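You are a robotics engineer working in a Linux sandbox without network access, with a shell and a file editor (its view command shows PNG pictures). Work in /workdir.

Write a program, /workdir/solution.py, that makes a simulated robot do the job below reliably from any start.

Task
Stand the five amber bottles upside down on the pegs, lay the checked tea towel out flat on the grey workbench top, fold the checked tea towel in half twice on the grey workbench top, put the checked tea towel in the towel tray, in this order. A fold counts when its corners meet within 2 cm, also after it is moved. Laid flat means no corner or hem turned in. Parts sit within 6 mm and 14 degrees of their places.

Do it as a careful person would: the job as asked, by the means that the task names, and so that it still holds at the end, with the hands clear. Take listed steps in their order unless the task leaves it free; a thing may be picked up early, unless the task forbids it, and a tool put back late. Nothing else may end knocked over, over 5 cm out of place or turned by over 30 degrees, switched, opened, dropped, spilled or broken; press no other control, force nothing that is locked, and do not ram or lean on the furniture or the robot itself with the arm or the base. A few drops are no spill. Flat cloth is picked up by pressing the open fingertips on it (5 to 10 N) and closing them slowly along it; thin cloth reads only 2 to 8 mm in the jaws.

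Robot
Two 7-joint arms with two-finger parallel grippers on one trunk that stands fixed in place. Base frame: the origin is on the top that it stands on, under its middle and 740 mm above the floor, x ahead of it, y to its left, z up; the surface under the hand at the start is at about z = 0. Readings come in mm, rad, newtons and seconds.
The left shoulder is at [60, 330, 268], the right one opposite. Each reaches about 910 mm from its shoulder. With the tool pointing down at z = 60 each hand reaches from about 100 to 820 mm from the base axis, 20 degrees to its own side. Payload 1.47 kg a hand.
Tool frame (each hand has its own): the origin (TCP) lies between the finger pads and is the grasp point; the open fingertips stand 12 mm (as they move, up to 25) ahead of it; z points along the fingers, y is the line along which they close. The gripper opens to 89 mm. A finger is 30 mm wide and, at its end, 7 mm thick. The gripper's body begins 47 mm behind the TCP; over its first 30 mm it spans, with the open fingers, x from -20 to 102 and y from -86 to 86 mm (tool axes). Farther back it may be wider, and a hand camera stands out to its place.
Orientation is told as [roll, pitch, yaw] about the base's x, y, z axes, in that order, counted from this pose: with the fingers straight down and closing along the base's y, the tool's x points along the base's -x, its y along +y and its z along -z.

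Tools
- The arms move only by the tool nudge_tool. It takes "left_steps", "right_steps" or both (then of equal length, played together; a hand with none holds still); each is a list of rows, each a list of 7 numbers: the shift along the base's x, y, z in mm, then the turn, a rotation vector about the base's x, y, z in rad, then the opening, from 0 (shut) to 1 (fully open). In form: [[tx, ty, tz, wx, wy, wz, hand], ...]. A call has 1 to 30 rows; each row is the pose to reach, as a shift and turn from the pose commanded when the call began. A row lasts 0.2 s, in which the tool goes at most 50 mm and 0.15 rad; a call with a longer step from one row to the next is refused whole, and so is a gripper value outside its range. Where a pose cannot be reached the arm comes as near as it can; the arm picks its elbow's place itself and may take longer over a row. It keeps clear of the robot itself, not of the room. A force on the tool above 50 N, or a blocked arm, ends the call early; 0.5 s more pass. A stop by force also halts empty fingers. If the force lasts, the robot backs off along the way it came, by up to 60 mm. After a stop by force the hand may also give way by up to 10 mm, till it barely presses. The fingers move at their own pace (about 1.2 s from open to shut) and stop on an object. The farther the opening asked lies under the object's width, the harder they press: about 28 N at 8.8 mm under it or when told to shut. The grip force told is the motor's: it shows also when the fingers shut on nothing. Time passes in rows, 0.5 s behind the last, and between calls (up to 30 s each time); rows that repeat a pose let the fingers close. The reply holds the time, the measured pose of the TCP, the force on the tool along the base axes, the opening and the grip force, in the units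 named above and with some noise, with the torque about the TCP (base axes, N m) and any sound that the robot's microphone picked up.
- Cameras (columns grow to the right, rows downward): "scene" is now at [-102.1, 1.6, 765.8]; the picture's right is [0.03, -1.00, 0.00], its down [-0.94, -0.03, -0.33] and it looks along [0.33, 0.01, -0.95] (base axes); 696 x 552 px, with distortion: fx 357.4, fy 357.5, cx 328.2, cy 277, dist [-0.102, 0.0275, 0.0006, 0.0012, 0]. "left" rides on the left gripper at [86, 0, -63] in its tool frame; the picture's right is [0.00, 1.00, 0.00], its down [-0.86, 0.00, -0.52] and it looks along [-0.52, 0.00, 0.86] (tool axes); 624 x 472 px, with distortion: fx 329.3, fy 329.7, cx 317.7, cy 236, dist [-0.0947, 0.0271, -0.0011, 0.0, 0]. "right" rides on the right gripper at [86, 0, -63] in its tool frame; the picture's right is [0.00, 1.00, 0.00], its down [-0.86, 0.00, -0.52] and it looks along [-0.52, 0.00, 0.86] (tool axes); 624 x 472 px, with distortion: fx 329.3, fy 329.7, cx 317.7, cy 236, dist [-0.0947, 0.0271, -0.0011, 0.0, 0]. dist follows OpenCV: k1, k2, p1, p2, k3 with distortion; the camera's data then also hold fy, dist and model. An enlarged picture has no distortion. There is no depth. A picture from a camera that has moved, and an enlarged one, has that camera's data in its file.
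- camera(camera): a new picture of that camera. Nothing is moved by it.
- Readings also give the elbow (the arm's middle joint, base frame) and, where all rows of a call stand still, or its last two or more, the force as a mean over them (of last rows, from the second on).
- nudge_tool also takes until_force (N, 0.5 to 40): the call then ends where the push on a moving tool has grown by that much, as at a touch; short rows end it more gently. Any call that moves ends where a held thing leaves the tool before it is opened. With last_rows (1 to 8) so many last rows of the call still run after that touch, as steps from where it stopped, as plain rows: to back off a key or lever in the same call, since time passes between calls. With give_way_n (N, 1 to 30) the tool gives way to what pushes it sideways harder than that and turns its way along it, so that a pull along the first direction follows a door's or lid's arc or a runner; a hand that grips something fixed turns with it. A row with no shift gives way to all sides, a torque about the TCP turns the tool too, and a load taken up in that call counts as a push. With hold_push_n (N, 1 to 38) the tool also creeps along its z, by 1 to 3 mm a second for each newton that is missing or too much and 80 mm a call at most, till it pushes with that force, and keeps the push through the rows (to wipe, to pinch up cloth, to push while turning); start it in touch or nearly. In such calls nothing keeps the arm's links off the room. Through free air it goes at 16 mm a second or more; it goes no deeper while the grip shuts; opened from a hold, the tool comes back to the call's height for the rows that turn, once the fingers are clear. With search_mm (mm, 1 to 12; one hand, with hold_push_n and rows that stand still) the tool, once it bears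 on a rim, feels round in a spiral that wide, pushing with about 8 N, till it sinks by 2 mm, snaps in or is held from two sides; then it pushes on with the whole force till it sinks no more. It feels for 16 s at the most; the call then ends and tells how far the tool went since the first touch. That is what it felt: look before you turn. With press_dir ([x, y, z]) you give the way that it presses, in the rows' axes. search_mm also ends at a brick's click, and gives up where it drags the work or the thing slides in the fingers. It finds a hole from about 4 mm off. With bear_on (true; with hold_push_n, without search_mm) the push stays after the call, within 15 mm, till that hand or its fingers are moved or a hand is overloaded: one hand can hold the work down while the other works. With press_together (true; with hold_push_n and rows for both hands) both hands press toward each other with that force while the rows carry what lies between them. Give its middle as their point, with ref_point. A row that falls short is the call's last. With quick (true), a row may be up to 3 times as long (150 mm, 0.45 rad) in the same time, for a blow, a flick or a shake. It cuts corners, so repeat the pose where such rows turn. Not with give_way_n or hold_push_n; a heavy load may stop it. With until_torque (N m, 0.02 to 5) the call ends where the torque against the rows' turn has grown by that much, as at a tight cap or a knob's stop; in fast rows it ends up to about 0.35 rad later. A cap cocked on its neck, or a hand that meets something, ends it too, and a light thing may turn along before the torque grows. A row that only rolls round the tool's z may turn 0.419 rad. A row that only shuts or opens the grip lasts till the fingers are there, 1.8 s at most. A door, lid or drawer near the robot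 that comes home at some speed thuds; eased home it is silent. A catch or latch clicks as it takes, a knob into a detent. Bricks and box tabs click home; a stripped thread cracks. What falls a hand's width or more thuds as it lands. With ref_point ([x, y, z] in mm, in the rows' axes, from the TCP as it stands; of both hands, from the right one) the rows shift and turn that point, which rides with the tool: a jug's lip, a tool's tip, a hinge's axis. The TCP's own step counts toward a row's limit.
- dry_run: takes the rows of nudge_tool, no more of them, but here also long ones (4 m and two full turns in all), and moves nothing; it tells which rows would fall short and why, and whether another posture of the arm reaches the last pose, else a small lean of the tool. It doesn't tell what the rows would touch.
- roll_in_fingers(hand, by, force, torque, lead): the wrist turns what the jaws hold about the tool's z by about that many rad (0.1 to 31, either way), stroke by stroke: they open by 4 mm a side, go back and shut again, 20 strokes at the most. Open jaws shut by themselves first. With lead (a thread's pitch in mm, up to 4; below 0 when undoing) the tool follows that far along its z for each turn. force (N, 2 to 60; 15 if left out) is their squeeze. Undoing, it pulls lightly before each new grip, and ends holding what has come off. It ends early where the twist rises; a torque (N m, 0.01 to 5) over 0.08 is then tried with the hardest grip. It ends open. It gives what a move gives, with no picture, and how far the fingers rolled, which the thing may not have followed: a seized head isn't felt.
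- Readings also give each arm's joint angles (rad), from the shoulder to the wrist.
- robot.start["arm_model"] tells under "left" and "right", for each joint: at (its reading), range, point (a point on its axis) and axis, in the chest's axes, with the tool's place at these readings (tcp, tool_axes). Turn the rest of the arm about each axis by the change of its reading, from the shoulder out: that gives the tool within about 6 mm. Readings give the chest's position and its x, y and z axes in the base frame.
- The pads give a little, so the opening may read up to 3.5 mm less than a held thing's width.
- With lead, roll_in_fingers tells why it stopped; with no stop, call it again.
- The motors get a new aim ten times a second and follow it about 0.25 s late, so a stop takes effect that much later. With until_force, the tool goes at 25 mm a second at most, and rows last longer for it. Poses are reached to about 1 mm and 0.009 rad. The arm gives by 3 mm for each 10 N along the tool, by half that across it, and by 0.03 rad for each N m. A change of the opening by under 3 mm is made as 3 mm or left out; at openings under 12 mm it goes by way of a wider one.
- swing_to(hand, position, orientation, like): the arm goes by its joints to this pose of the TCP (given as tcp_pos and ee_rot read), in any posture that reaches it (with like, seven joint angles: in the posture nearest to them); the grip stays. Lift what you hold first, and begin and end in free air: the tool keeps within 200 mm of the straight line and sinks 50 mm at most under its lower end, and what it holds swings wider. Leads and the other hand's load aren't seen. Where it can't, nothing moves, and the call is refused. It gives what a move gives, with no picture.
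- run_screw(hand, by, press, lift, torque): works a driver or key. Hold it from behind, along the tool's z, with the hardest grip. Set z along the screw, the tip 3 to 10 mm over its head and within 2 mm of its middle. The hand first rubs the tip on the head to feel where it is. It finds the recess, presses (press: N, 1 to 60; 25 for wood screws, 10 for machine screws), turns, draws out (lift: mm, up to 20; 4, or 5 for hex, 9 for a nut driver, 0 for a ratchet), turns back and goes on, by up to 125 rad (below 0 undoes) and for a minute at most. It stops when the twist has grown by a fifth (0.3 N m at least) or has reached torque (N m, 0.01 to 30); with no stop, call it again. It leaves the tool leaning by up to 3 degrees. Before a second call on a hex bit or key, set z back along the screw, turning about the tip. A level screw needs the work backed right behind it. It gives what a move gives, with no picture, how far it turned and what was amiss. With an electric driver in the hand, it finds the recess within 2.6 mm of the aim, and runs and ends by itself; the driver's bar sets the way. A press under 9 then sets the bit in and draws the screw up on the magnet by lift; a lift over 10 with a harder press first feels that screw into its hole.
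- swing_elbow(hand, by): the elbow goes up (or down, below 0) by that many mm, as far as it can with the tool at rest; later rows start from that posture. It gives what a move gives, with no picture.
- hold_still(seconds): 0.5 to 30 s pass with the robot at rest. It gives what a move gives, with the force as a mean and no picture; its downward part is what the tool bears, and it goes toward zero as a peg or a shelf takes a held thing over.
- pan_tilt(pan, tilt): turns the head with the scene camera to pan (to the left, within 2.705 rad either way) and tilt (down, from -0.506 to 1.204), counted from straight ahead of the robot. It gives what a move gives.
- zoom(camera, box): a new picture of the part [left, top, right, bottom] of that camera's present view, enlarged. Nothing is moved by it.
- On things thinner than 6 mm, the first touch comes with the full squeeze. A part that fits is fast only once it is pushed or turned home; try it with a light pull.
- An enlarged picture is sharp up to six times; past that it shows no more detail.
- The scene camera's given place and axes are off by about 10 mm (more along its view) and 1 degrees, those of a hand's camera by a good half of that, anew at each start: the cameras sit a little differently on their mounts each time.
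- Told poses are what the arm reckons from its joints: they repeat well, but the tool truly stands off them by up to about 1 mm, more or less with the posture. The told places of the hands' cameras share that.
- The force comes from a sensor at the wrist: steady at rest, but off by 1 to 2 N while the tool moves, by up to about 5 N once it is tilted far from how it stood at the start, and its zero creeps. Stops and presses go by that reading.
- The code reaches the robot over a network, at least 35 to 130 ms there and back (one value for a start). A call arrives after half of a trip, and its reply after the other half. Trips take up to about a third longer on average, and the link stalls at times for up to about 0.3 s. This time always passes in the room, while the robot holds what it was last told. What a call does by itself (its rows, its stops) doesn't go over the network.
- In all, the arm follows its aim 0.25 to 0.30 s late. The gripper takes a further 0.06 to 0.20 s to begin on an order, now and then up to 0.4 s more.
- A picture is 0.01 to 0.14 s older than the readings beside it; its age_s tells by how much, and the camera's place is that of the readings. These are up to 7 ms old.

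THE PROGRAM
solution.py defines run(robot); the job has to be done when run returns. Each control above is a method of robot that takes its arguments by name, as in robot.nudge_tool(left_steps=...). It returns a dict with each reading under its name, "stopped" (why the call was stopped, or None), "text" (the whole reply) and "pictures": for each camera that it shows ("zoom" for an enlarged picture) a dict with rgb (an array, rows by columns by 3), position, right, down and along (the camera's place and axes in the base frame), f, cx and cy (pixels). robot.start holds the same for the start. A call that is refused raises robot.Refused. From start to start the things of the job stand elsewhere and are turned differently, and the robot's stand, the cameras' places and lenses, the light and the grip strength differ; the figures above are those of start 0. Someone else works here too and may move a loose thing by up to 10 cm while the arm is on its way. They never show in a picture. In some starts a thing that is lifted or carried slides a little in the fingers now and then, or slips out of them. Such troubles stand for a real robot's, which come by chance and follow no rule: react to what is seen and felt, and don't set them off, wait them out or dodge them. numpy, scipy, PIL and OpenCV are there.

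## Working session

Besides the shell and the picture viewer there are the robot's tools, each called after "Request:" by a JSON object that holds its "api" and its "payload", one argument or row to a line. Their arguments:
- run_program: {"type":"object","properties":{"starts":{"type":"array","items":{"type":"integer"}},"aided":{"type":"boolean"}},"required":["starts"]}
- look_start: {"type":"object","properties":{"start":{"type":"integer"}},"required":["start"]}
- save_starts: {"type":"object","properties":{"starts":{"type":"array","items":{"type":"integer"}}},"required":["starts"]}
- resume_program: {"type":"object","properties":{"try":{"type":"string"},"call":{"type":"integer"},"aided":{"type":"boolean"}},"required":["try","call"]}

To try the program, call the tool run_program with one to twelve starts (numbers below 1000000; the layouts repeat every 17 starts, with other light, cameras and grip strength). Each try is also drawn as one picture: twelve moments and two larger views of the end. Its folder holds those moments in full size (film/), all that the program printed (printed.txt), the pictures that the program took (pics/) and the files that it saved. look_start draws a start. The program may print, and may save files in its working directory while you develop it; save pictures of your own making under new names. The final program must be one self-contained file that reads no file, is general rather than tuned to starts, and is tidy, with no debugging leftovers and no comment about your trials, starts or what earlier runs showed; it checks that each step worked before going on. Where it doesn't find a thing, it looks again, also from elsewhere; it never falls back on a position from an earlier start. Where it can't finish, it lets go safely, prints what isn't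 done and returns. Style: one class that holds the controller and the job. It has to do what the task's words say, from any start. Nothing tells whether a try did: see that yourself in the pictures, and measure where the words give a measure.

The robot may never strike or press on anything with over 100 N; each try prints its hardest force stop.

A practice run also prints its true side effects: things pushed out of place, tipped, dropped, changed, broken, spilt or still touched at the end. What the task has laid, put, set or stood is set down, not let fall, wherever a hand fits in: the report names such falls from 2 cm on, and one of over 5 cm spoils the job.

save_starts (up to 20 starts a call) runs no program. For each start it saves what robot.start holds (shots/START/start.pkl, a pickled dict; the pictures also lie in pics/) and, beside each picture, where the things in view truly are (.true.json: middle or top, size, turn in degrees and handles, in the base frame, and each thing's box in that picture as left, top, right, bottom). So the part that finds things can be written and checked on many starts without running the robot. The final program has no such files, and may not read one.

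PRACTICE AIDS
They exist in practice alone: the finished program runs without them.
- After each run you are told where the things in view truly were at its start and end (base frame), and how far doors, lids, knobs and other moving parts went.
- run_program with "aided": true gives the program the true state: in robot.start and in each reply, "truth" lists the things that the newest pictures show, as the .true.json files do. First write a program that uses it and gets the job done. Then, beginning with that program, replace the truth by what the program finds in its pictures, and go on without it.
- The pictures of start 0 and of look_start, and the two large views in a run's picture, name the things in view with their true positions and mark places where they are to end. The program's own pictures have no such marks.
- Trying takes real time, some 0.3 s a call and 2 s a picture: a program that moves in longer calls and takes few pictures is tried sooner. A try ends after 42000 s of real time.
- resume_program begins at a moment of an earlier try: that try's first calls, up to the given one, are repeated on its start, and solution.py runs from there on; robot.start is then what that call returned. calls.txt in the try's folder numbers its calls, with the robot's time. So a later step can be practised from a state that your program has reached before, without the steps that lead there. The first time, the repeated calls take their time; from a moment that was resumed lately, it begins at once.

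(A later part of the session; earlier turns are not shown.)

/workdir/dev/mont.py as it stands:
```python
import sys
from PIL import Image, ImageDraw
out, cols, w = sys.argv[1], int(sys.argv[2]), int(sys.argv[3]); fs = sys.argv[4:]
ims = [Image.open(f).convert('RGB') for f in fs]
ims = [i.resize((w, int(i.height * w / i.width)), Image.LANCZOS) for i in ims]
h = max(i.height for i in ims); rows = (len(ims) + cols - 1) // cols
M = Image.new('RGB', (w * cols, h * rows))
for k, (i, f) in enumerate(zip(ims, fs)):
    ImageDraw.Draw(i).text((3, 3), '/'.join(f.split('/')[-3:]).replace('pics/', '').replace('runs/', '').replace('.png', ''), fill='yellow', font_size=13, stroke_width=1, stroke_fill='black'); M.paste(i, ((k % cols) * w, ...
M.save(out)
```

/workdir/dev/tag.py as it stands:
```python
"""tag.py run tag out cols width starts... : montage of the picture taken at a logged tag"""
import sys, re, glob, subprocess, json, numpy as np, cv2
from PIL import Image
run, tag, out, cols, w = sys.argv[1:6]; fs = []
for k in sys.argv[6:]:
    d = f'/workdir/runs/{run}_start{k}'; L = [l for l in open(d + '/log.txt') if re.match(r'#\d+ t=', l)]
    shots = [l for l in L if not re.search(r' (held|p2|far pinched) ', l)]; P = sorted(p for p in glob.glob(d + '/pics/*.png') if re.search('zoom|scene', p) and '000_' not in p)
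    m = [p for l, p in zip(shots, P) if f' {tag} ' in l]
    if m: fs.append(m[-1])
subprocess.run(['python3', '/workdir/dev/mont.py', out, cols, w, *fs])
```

View /tmp/A.png

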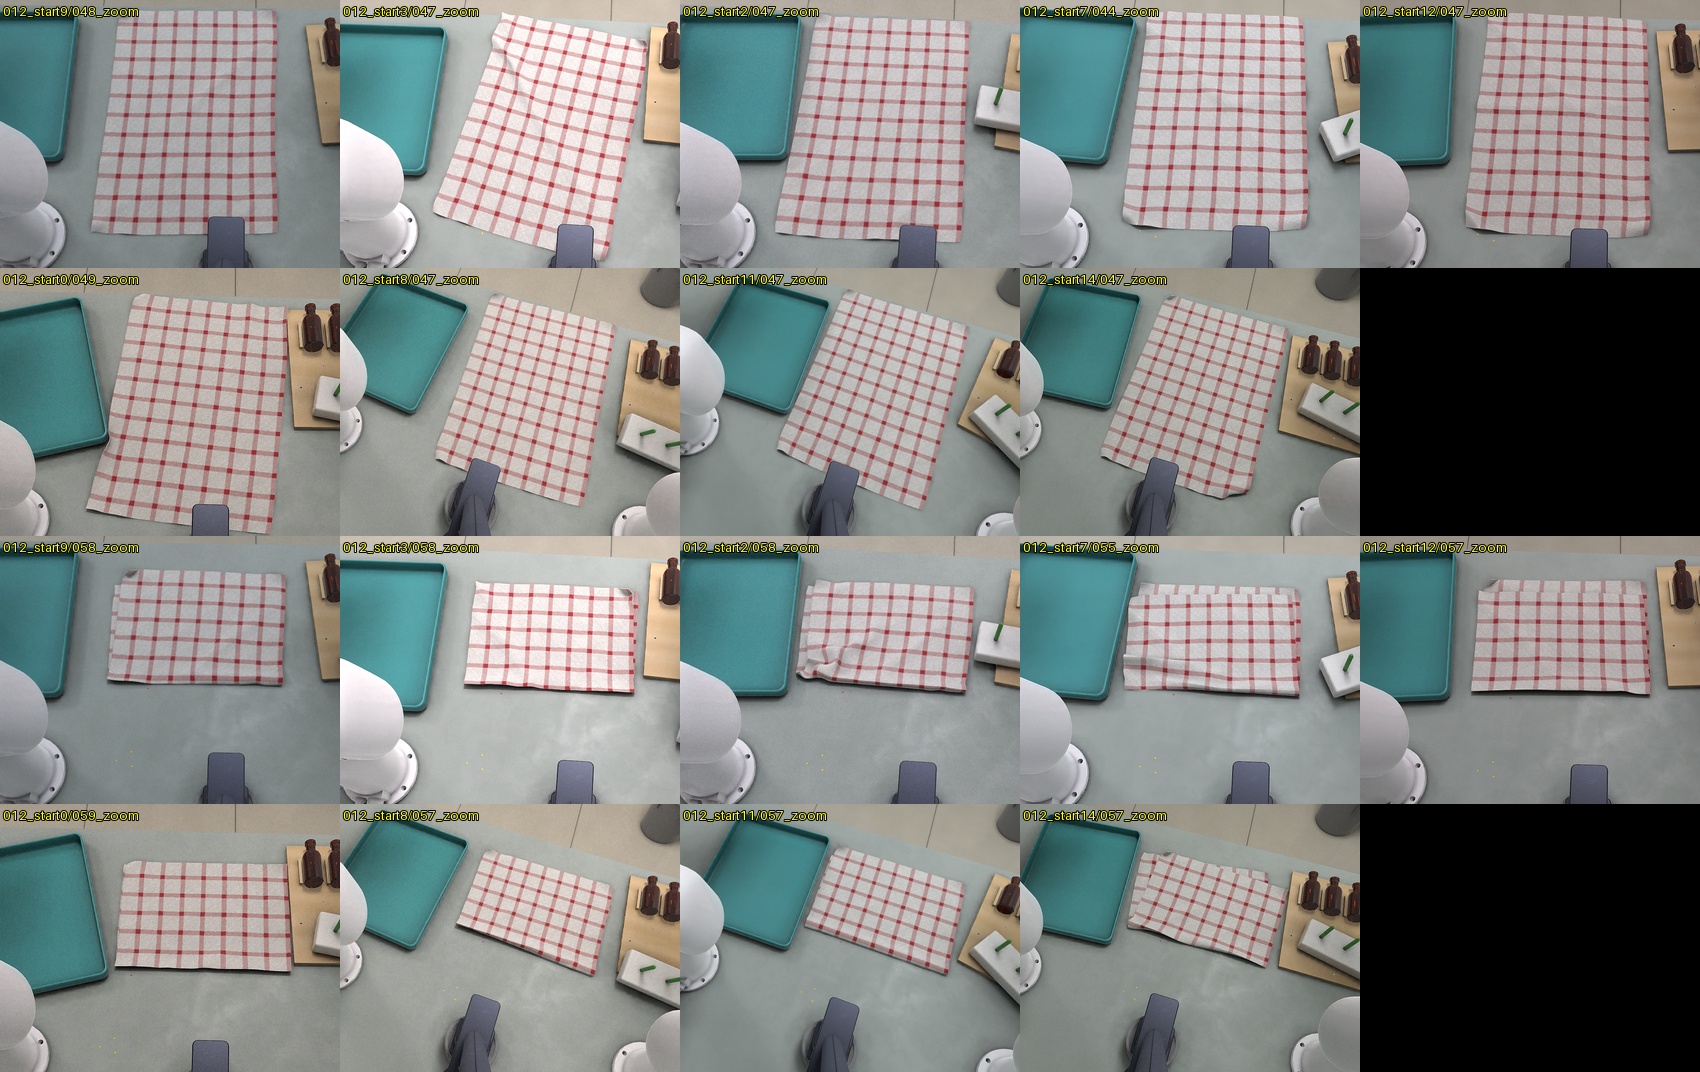

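View /tmp/B.png

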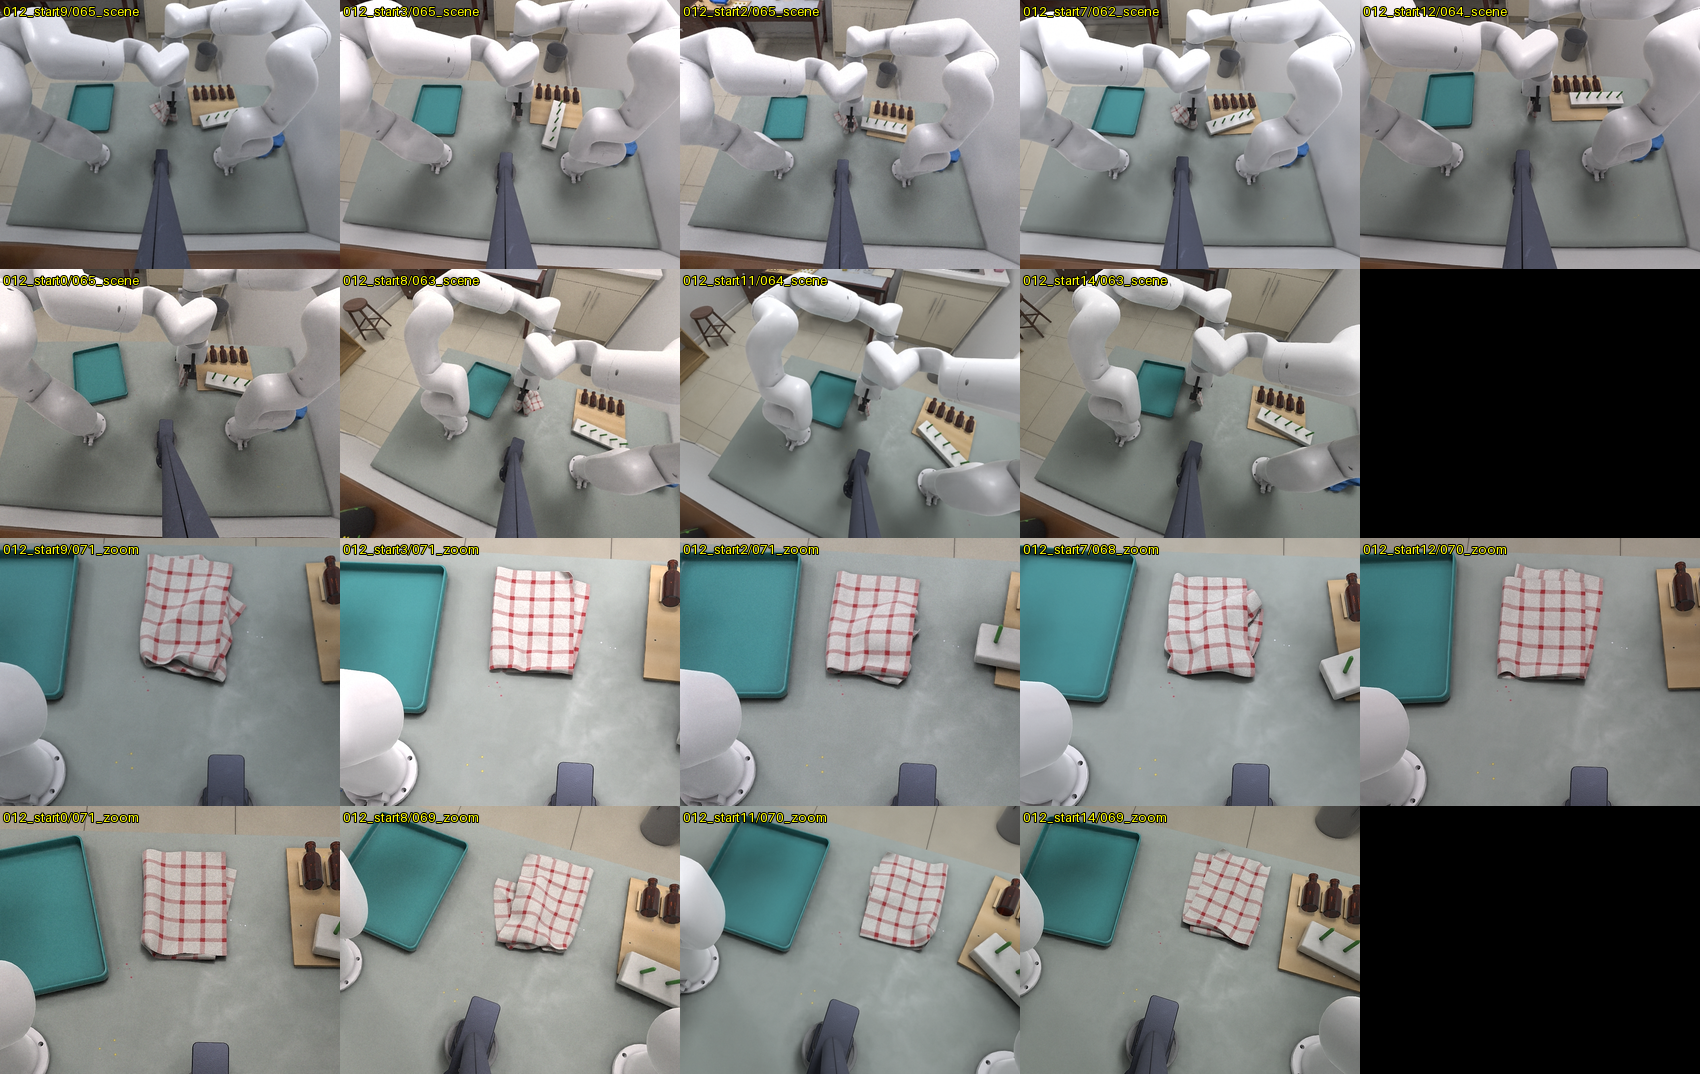

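```bash
cd /workdir; ls -l --time-style=full-iso solution.py runs/012_start*/film.png | cut -c28-; for k in 0 9; do awk '/real/{for(i=1;i<=NF;i++) if($i=="real") s+=$(i+1)} END{print s}' runs/012_start$k/log.txt; done; cut -c1-60 runs/012_start0/log.txt | tail -32; sed -n '40,64p' runs/012_start0/calls.txt | cut -c1-70; ls runs/011_start9/pics | grep png | tr '\n' ' '
```

```text
72279 1970-01-01 00:00:00.000000000 +0000 runs/012_start0/film.png
51198 1970-01-01 00:00:00.000000000 +0000 runs/012_start1/film.png
01220 1970-01-01 00:00:00.000000000 +0000 runs/012_start11/film.png
64040 1970-01-01 00:00:00.000000000 +0000 runs/012_start12/film.png
02938 1970-01-01 00:00:00.000000000 +0000 runs/012_start13/film.png
63386 1970-01-01 00:00:00.000000000 +0000 runs/012_start14/film.png
36127 1970-01-01 00:00:00.000000000 +0000 runs/012_start2/film.png
27678 1970-01-01 00:00:00.000000000 +0000 runs/012_start3/film.png
08853 1970-01-01 00:00:00.000000000 +0000 runs/012_start5/film.png
09015 1970-01-01 00:00:00.000000000 +0000 runs/012_start7/film.png
07110 1970-01-01 00:00:00.000000000 +0000 runs/012_start8/film.png
86655 1970-01-01 00:00:00.000000000 +0000 runs/012_start9/film.png
17849 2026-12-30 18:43:49.648411750 +0000 solution.py
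1830
1477
#34 20 rows t=103.7 real 15  {'l': ([470.9, 284.5, 320.4], [
#35 t=104 flat ([[506, -148, 14], [54, -102, 1], [86, 207, 8
w1 44
#36 11 rows t=106.7 real 14  {'l': ([304.7, 157.6, 27.3], [0
#37 10 rows t=115.4 real 83  {'l': ([306.6, 156.8, 26.2], [-
#38 17 rows t=119.5 real 45  {'l': ([518.8, 147.1, 262.3], [
#39 t=120 hang1 ([[516, -146, 27], [501, -136, 27], [480, 16
#40 15 rows t=123.5 real 40  {'l': ([244.6, 146.5, 33.5], [0
#41 4 rows t=125.9 real 14  {'l': ([244.3, 146.0, 104.9], [-
#42 9 rows t=128.5 real 8  {'l': ([470.7, 285.8, 319.4], [0.
#43 t=128 fold1 ([[455, -144, 14], [451, -139, 2], [452, 174
ins 20 w2 76
#44 12 rows t=131.8 real 9  {'l': ([299.6, 164.2, 249.5], [-
#45 10 rows t=134.6 real 13  {'r': ([432.6, 14.4, 21.8], [-0
#46 10 rows t=140.2 real 94  {'r': ([434.0, 14.8, 27.5], [-0
#46 t=140 p2 ([[455, -144, 14], [451, -139, 2], [452, 174, 1
#47 11 rows t=143.1 real 56  {'l': ([276.4, -78.7, 176.6], [
#48 t=143 hang2 ([[475, -105, 28], [473, -89, 29], [450, -54
#49 13 rows t=146.5 real 68  {'l': ([278.4, 99.0, 37.0], [0.
#50 4 rows t=149.8 real 32  {'l': ([277.5, 100.2, 106.0], [0
#51 9 rows t=153.0 real 9  {'l': ([310.3, 215.0, 249.7], [0.
#52 11 rows t=155.9 real 10  {'l': ([420.2, 294.5, 299.9], [
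#53 t=156 fold2 ([[485, -25, 12], [477, -22, 1], [450, -48, 
carry 1
#55 12 rows t=159.2 real 13  {'l': ([426.1, 55.0, 23.7], [-0
#56 10 rows t=164.1 real 71  {'l': ([428.1, 54.2, 29.7], [-0
#57 21 rows t=169.0 real 73  {'l': ([197.1, 306.4, 271.1], [
#58 t=169 hang3 ([[224, 264, 199], [208, 251, 203], [219, 22
#59 16 rows t=173.0 real 55  {'l': ([406.5, 360.5, 43.0], [0
#60 4 rows t=175.5 real 22  {'l': ([405.9, 359.6, 112.5], [0
#61 8 rows t=178.5 real 8  {'l': ([431.5, 80.9, 319.8], [0.0
#62 t=178 tray ([[490, 308, 5], [442, 289, 5], [451, 270, 5]
40 123.5 s nudge_tool
41 125.9 s nudge_tool
42 128.5 s nudge_tool
43 128.7 s zoom
44 131.8 s nudge_tool
45 134.6 s nudge_tool
46 140.2 s nudge_tool
47 143.1 s nudge_tool
48 143.2 s camera
49 146.5 s nudge_tool
50 149.8 s nudge_tool
51 153.0 s nudge_tool
52 155.9 s nudge_tool
53 156.0 s zoom
54 156.2 s camera
55 159.2 s nudge_tool
56 164.1 s nudge_tool
57 169.0 s nudge_tool
58 169.1 s camera
59 173.0 s nudge_tool
60 175.5 s nudge_tool
61 178.5 s nudge_tool
62 178.7 s zoom
000_left.png 000_right.png 000_scene.png 011_zoom.png 019_scene.png 021_zoom.png 024_zoom.png 032_scene.png 035_left.png 036_right.png 040_zoom.png 044_left.png 045_right.png 047_zoom.png 051_left.png 052_right.png 056_zoom.png 
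```

```bash
cd /workdir; python3 dev/mont.py /tmp/a.png 3 560 runs/011_start9/pics/035_left.png runs/011_start9/pics/044_left.png runs/011_start9/pics/056_zoom.png runs/011_start5/pics/044_left.png runs/011_start3/pics/045_left.png runs/011_start7/pics/05*_zoom.png runs/012_start2/pics/058_zoom.png; python3 -c "
from PIL import Image; print(Image.open('/workdir/runs/012_start2/pics/058_zoom.png').size, Image.open('/tmp/a.png').size)"; for k in 2 7 10 4; do grep -E ' (half|over|fold1) ' runs/011_start$k/log.txt | cut -c1-150; done
```

```text
(696, 549) (1680, 1323)
#37 t=78 half ([[438, -93, 1], [279, -61, 191], [276, 187, 193], [455, 207, 1]], 0.53, 210.0, '') w 2.0 2.8
#40 t=81 over ([[439, -94, 1], [410, -68, 7], [410, 181, 7], [455, 207, 1]], 0.5, 26.0, '') w 2.0 2.8
#44 t=87 fold1 ([[439, -95, 1], [419, -77, 2], [431, 209, 3], [455, 207, 1]], 0.51, 22.0, '') w 56.4 56.0
#37 t=82 half ([[435, -135, 12], [280, -95, 191], [277, 151, 191], [473, 150, 1]], 0.53, 211.0, '') w 2.4 2.9
#40 t=84 over ([[436, -135, 12], [419, -115, 21], [418, 130, 21], [472, 150, 1]], 0.48, 40.0, '') w 2.4 2.9
#43 t=91 fold1 ([[436, -135, 12], [429, -127, 11], [446, 148, 3], [472, 150, 1]], 0.49, 32.0, '') w 56.4 55.9
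#39 t=104 half ([[448, -61, 1], [280, -3, 199], [278, 183, 186], [479, 210, 9]], 0.46, 206.0, '') w 2.1 3.1
#42 t=108 over ([[449, -62, 1], [427, -19, 16], [432, 164, 5], [479, 209, 8]], 0.43, 25.0, '') w 2.1 3.1
#46 t=115 fold1 ([[453, -62, 1], [454, -38, 13], [448, 171, 8], [484, 214, 1]], 0.42, 21.0, '') w 56.5 55.6
```

View /tmp/a.png

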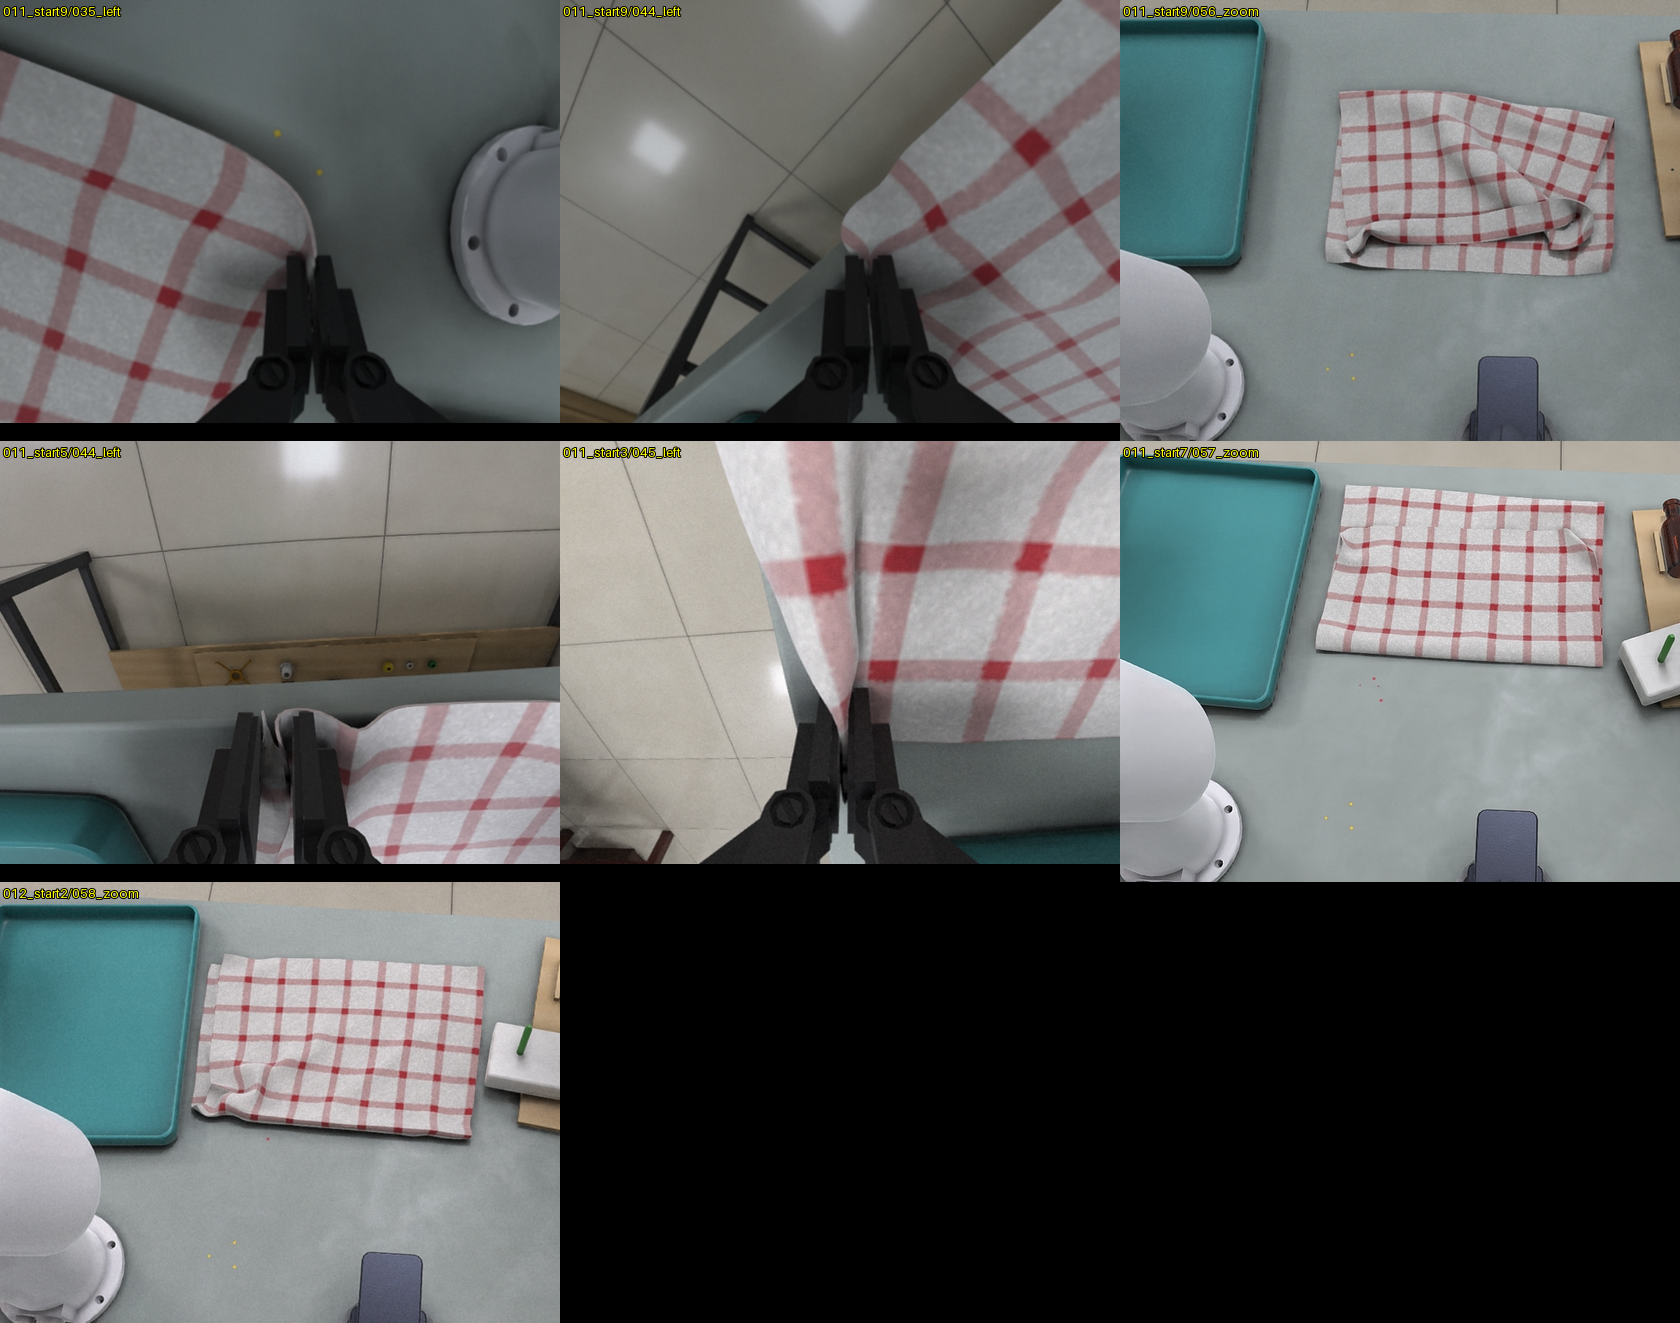

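```bash
cd /workdir; S="13 5 3 1 9"; for t in tip freed short; do python3 dev/tag.py 012 $t /tmp/$t.png 5 340 $S; done; python3 - <<'E'
from PIL import Image
I=[Image.open(f'/tmp/{t}.png') for t in ['tip','freed','short']]; M=Image.new('RGB',(I[0].width,sum(i.height for i in I))); y=0
for i in I: M.paste(i,(0,y)); y+=i.height
M.save('/tmp/A.png')
E
for k in 13 5 3 1 9 2; do echo == $k; grep -E ' (diag|freed|short) ' runs/012_start$k/log.txt | cut -d' ' -f3- | cut -c1-130; done
```

```text
== 13
diag ([[420, -171, 375], [446, 142, 152], [417, 312, 370], [413, -1, 165]], 0.17, 395.0, '') w 3.2 3.2
freed ([[480, -84, 49], [304, 216, 1], [489, 392, 26], [341, 73, 4]], 0.53, 70.0, '') w 53.6 2.9
short ([[544, -31, 417], [538, 15, 17], [641, 182, 44], [555, 195, 361]], 0.13, 432.0, '') w 2.5 2.9
== 5
diag ([[420, -193, 375], [442, 126, 162], [416, 304, 370], [414, -29, 167]], 0.17, 396.0, '') w 3.5 2.5
freed ([[480, -95, 49], [311, 208, 1], [539, 370, -7], [334, 59, 3]], 0.53, 70.0, '') w 53.5 2.5
short ([[543, -49, 417], [581, -13, 17], [634, 211, 35], [556, 176, 361]], 0.13, 432.0, '') w 2.5 2.5
== 3
diag ([[417, -176, 385], [425, 138, 159], [417, 300, 372], [430, -5, 154]], 0.16, 397.0, '') w 3.5 3.3
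freed ([[491, -240, 35], [307, 74, 1], [480, 226, 52], [295, -54, 1]], 0.55, 72.0, '') w 3.5 53.7
short ([[577, -59, 16], [542, -58, 409], [541, 179, 416], [631, 194, 74]], 0.14, 437.0, '') w 3.5 3.3
== 1
diag ([[419, -303, 379], [427, 14, 142], [417, 174, 369], [416, -123, 163]], 0.17, 396.0, '') w 3.2 2.9
freed ([[480, -229, 54], [303, 88, 5], [521, 273, 1], [347, -62, 4]], 0.54, 70.0, '') w 53.6 2.9
short ([[539, -166, 421], [548, -103, 15], [589, 55, 48], [541, 40, 338]], 0.14, 437.0, '') w 2.3 2.3
== 9
diag ([[418, -189, 385], [458, 135, 168], [418, 300, 385], [425, -24, 159]], 0.17, 400.0, '') w 2.4 3.1
freed ([[478, -95, 60], [327, 220, 1], [516, 373, 24], [261, 71, 1]], 0.57, 75.0, '') w 52.8 2.4
short ([[541, -80, 425], [565, -89, 15], [538, 219, 14], [537, 193, 415]], 0.14, 440.0, '') w 2.8 2.8
== 2
diag ([[420, -170, 374], [452, 142, 165], [416, 320, 381], [417, -5, 157]], 0.17, 396.0, '') w 3.6 2.3
freed ([[481, -76, 49], [310, 227, 1], [458, 397, 7], [269, 90, 1]], 0.51, 71.0, '') w 53.5 2.3
short ([[545, -55, 416], [548, -81, 25], [545, 224, 9], [540, 209, 415]], 0.15, 437.0, '') w 2.7 2.3
```

View /tmp/A.png

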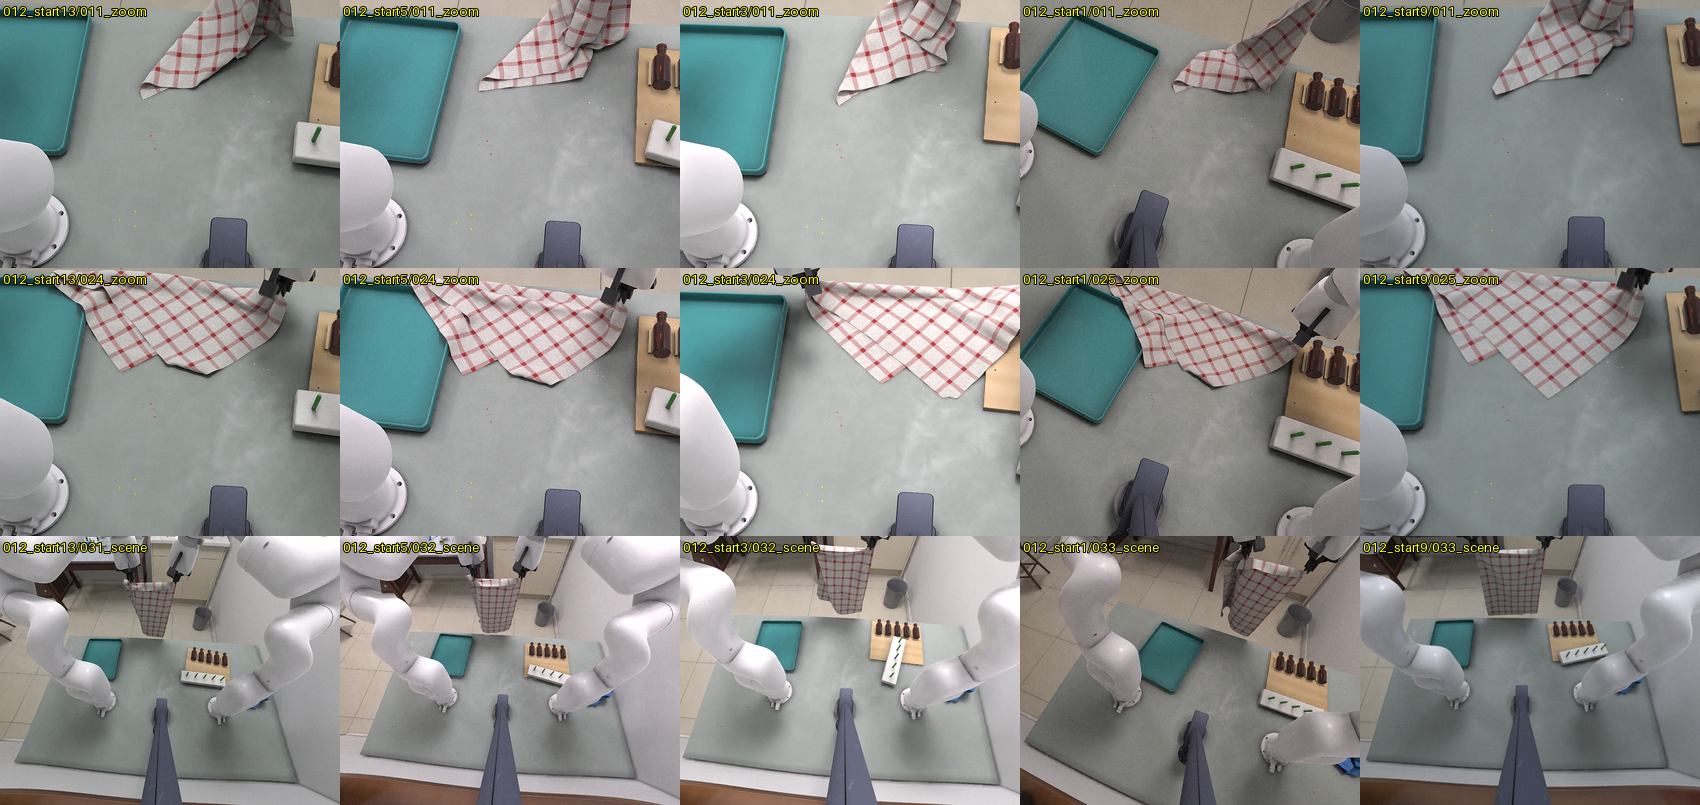

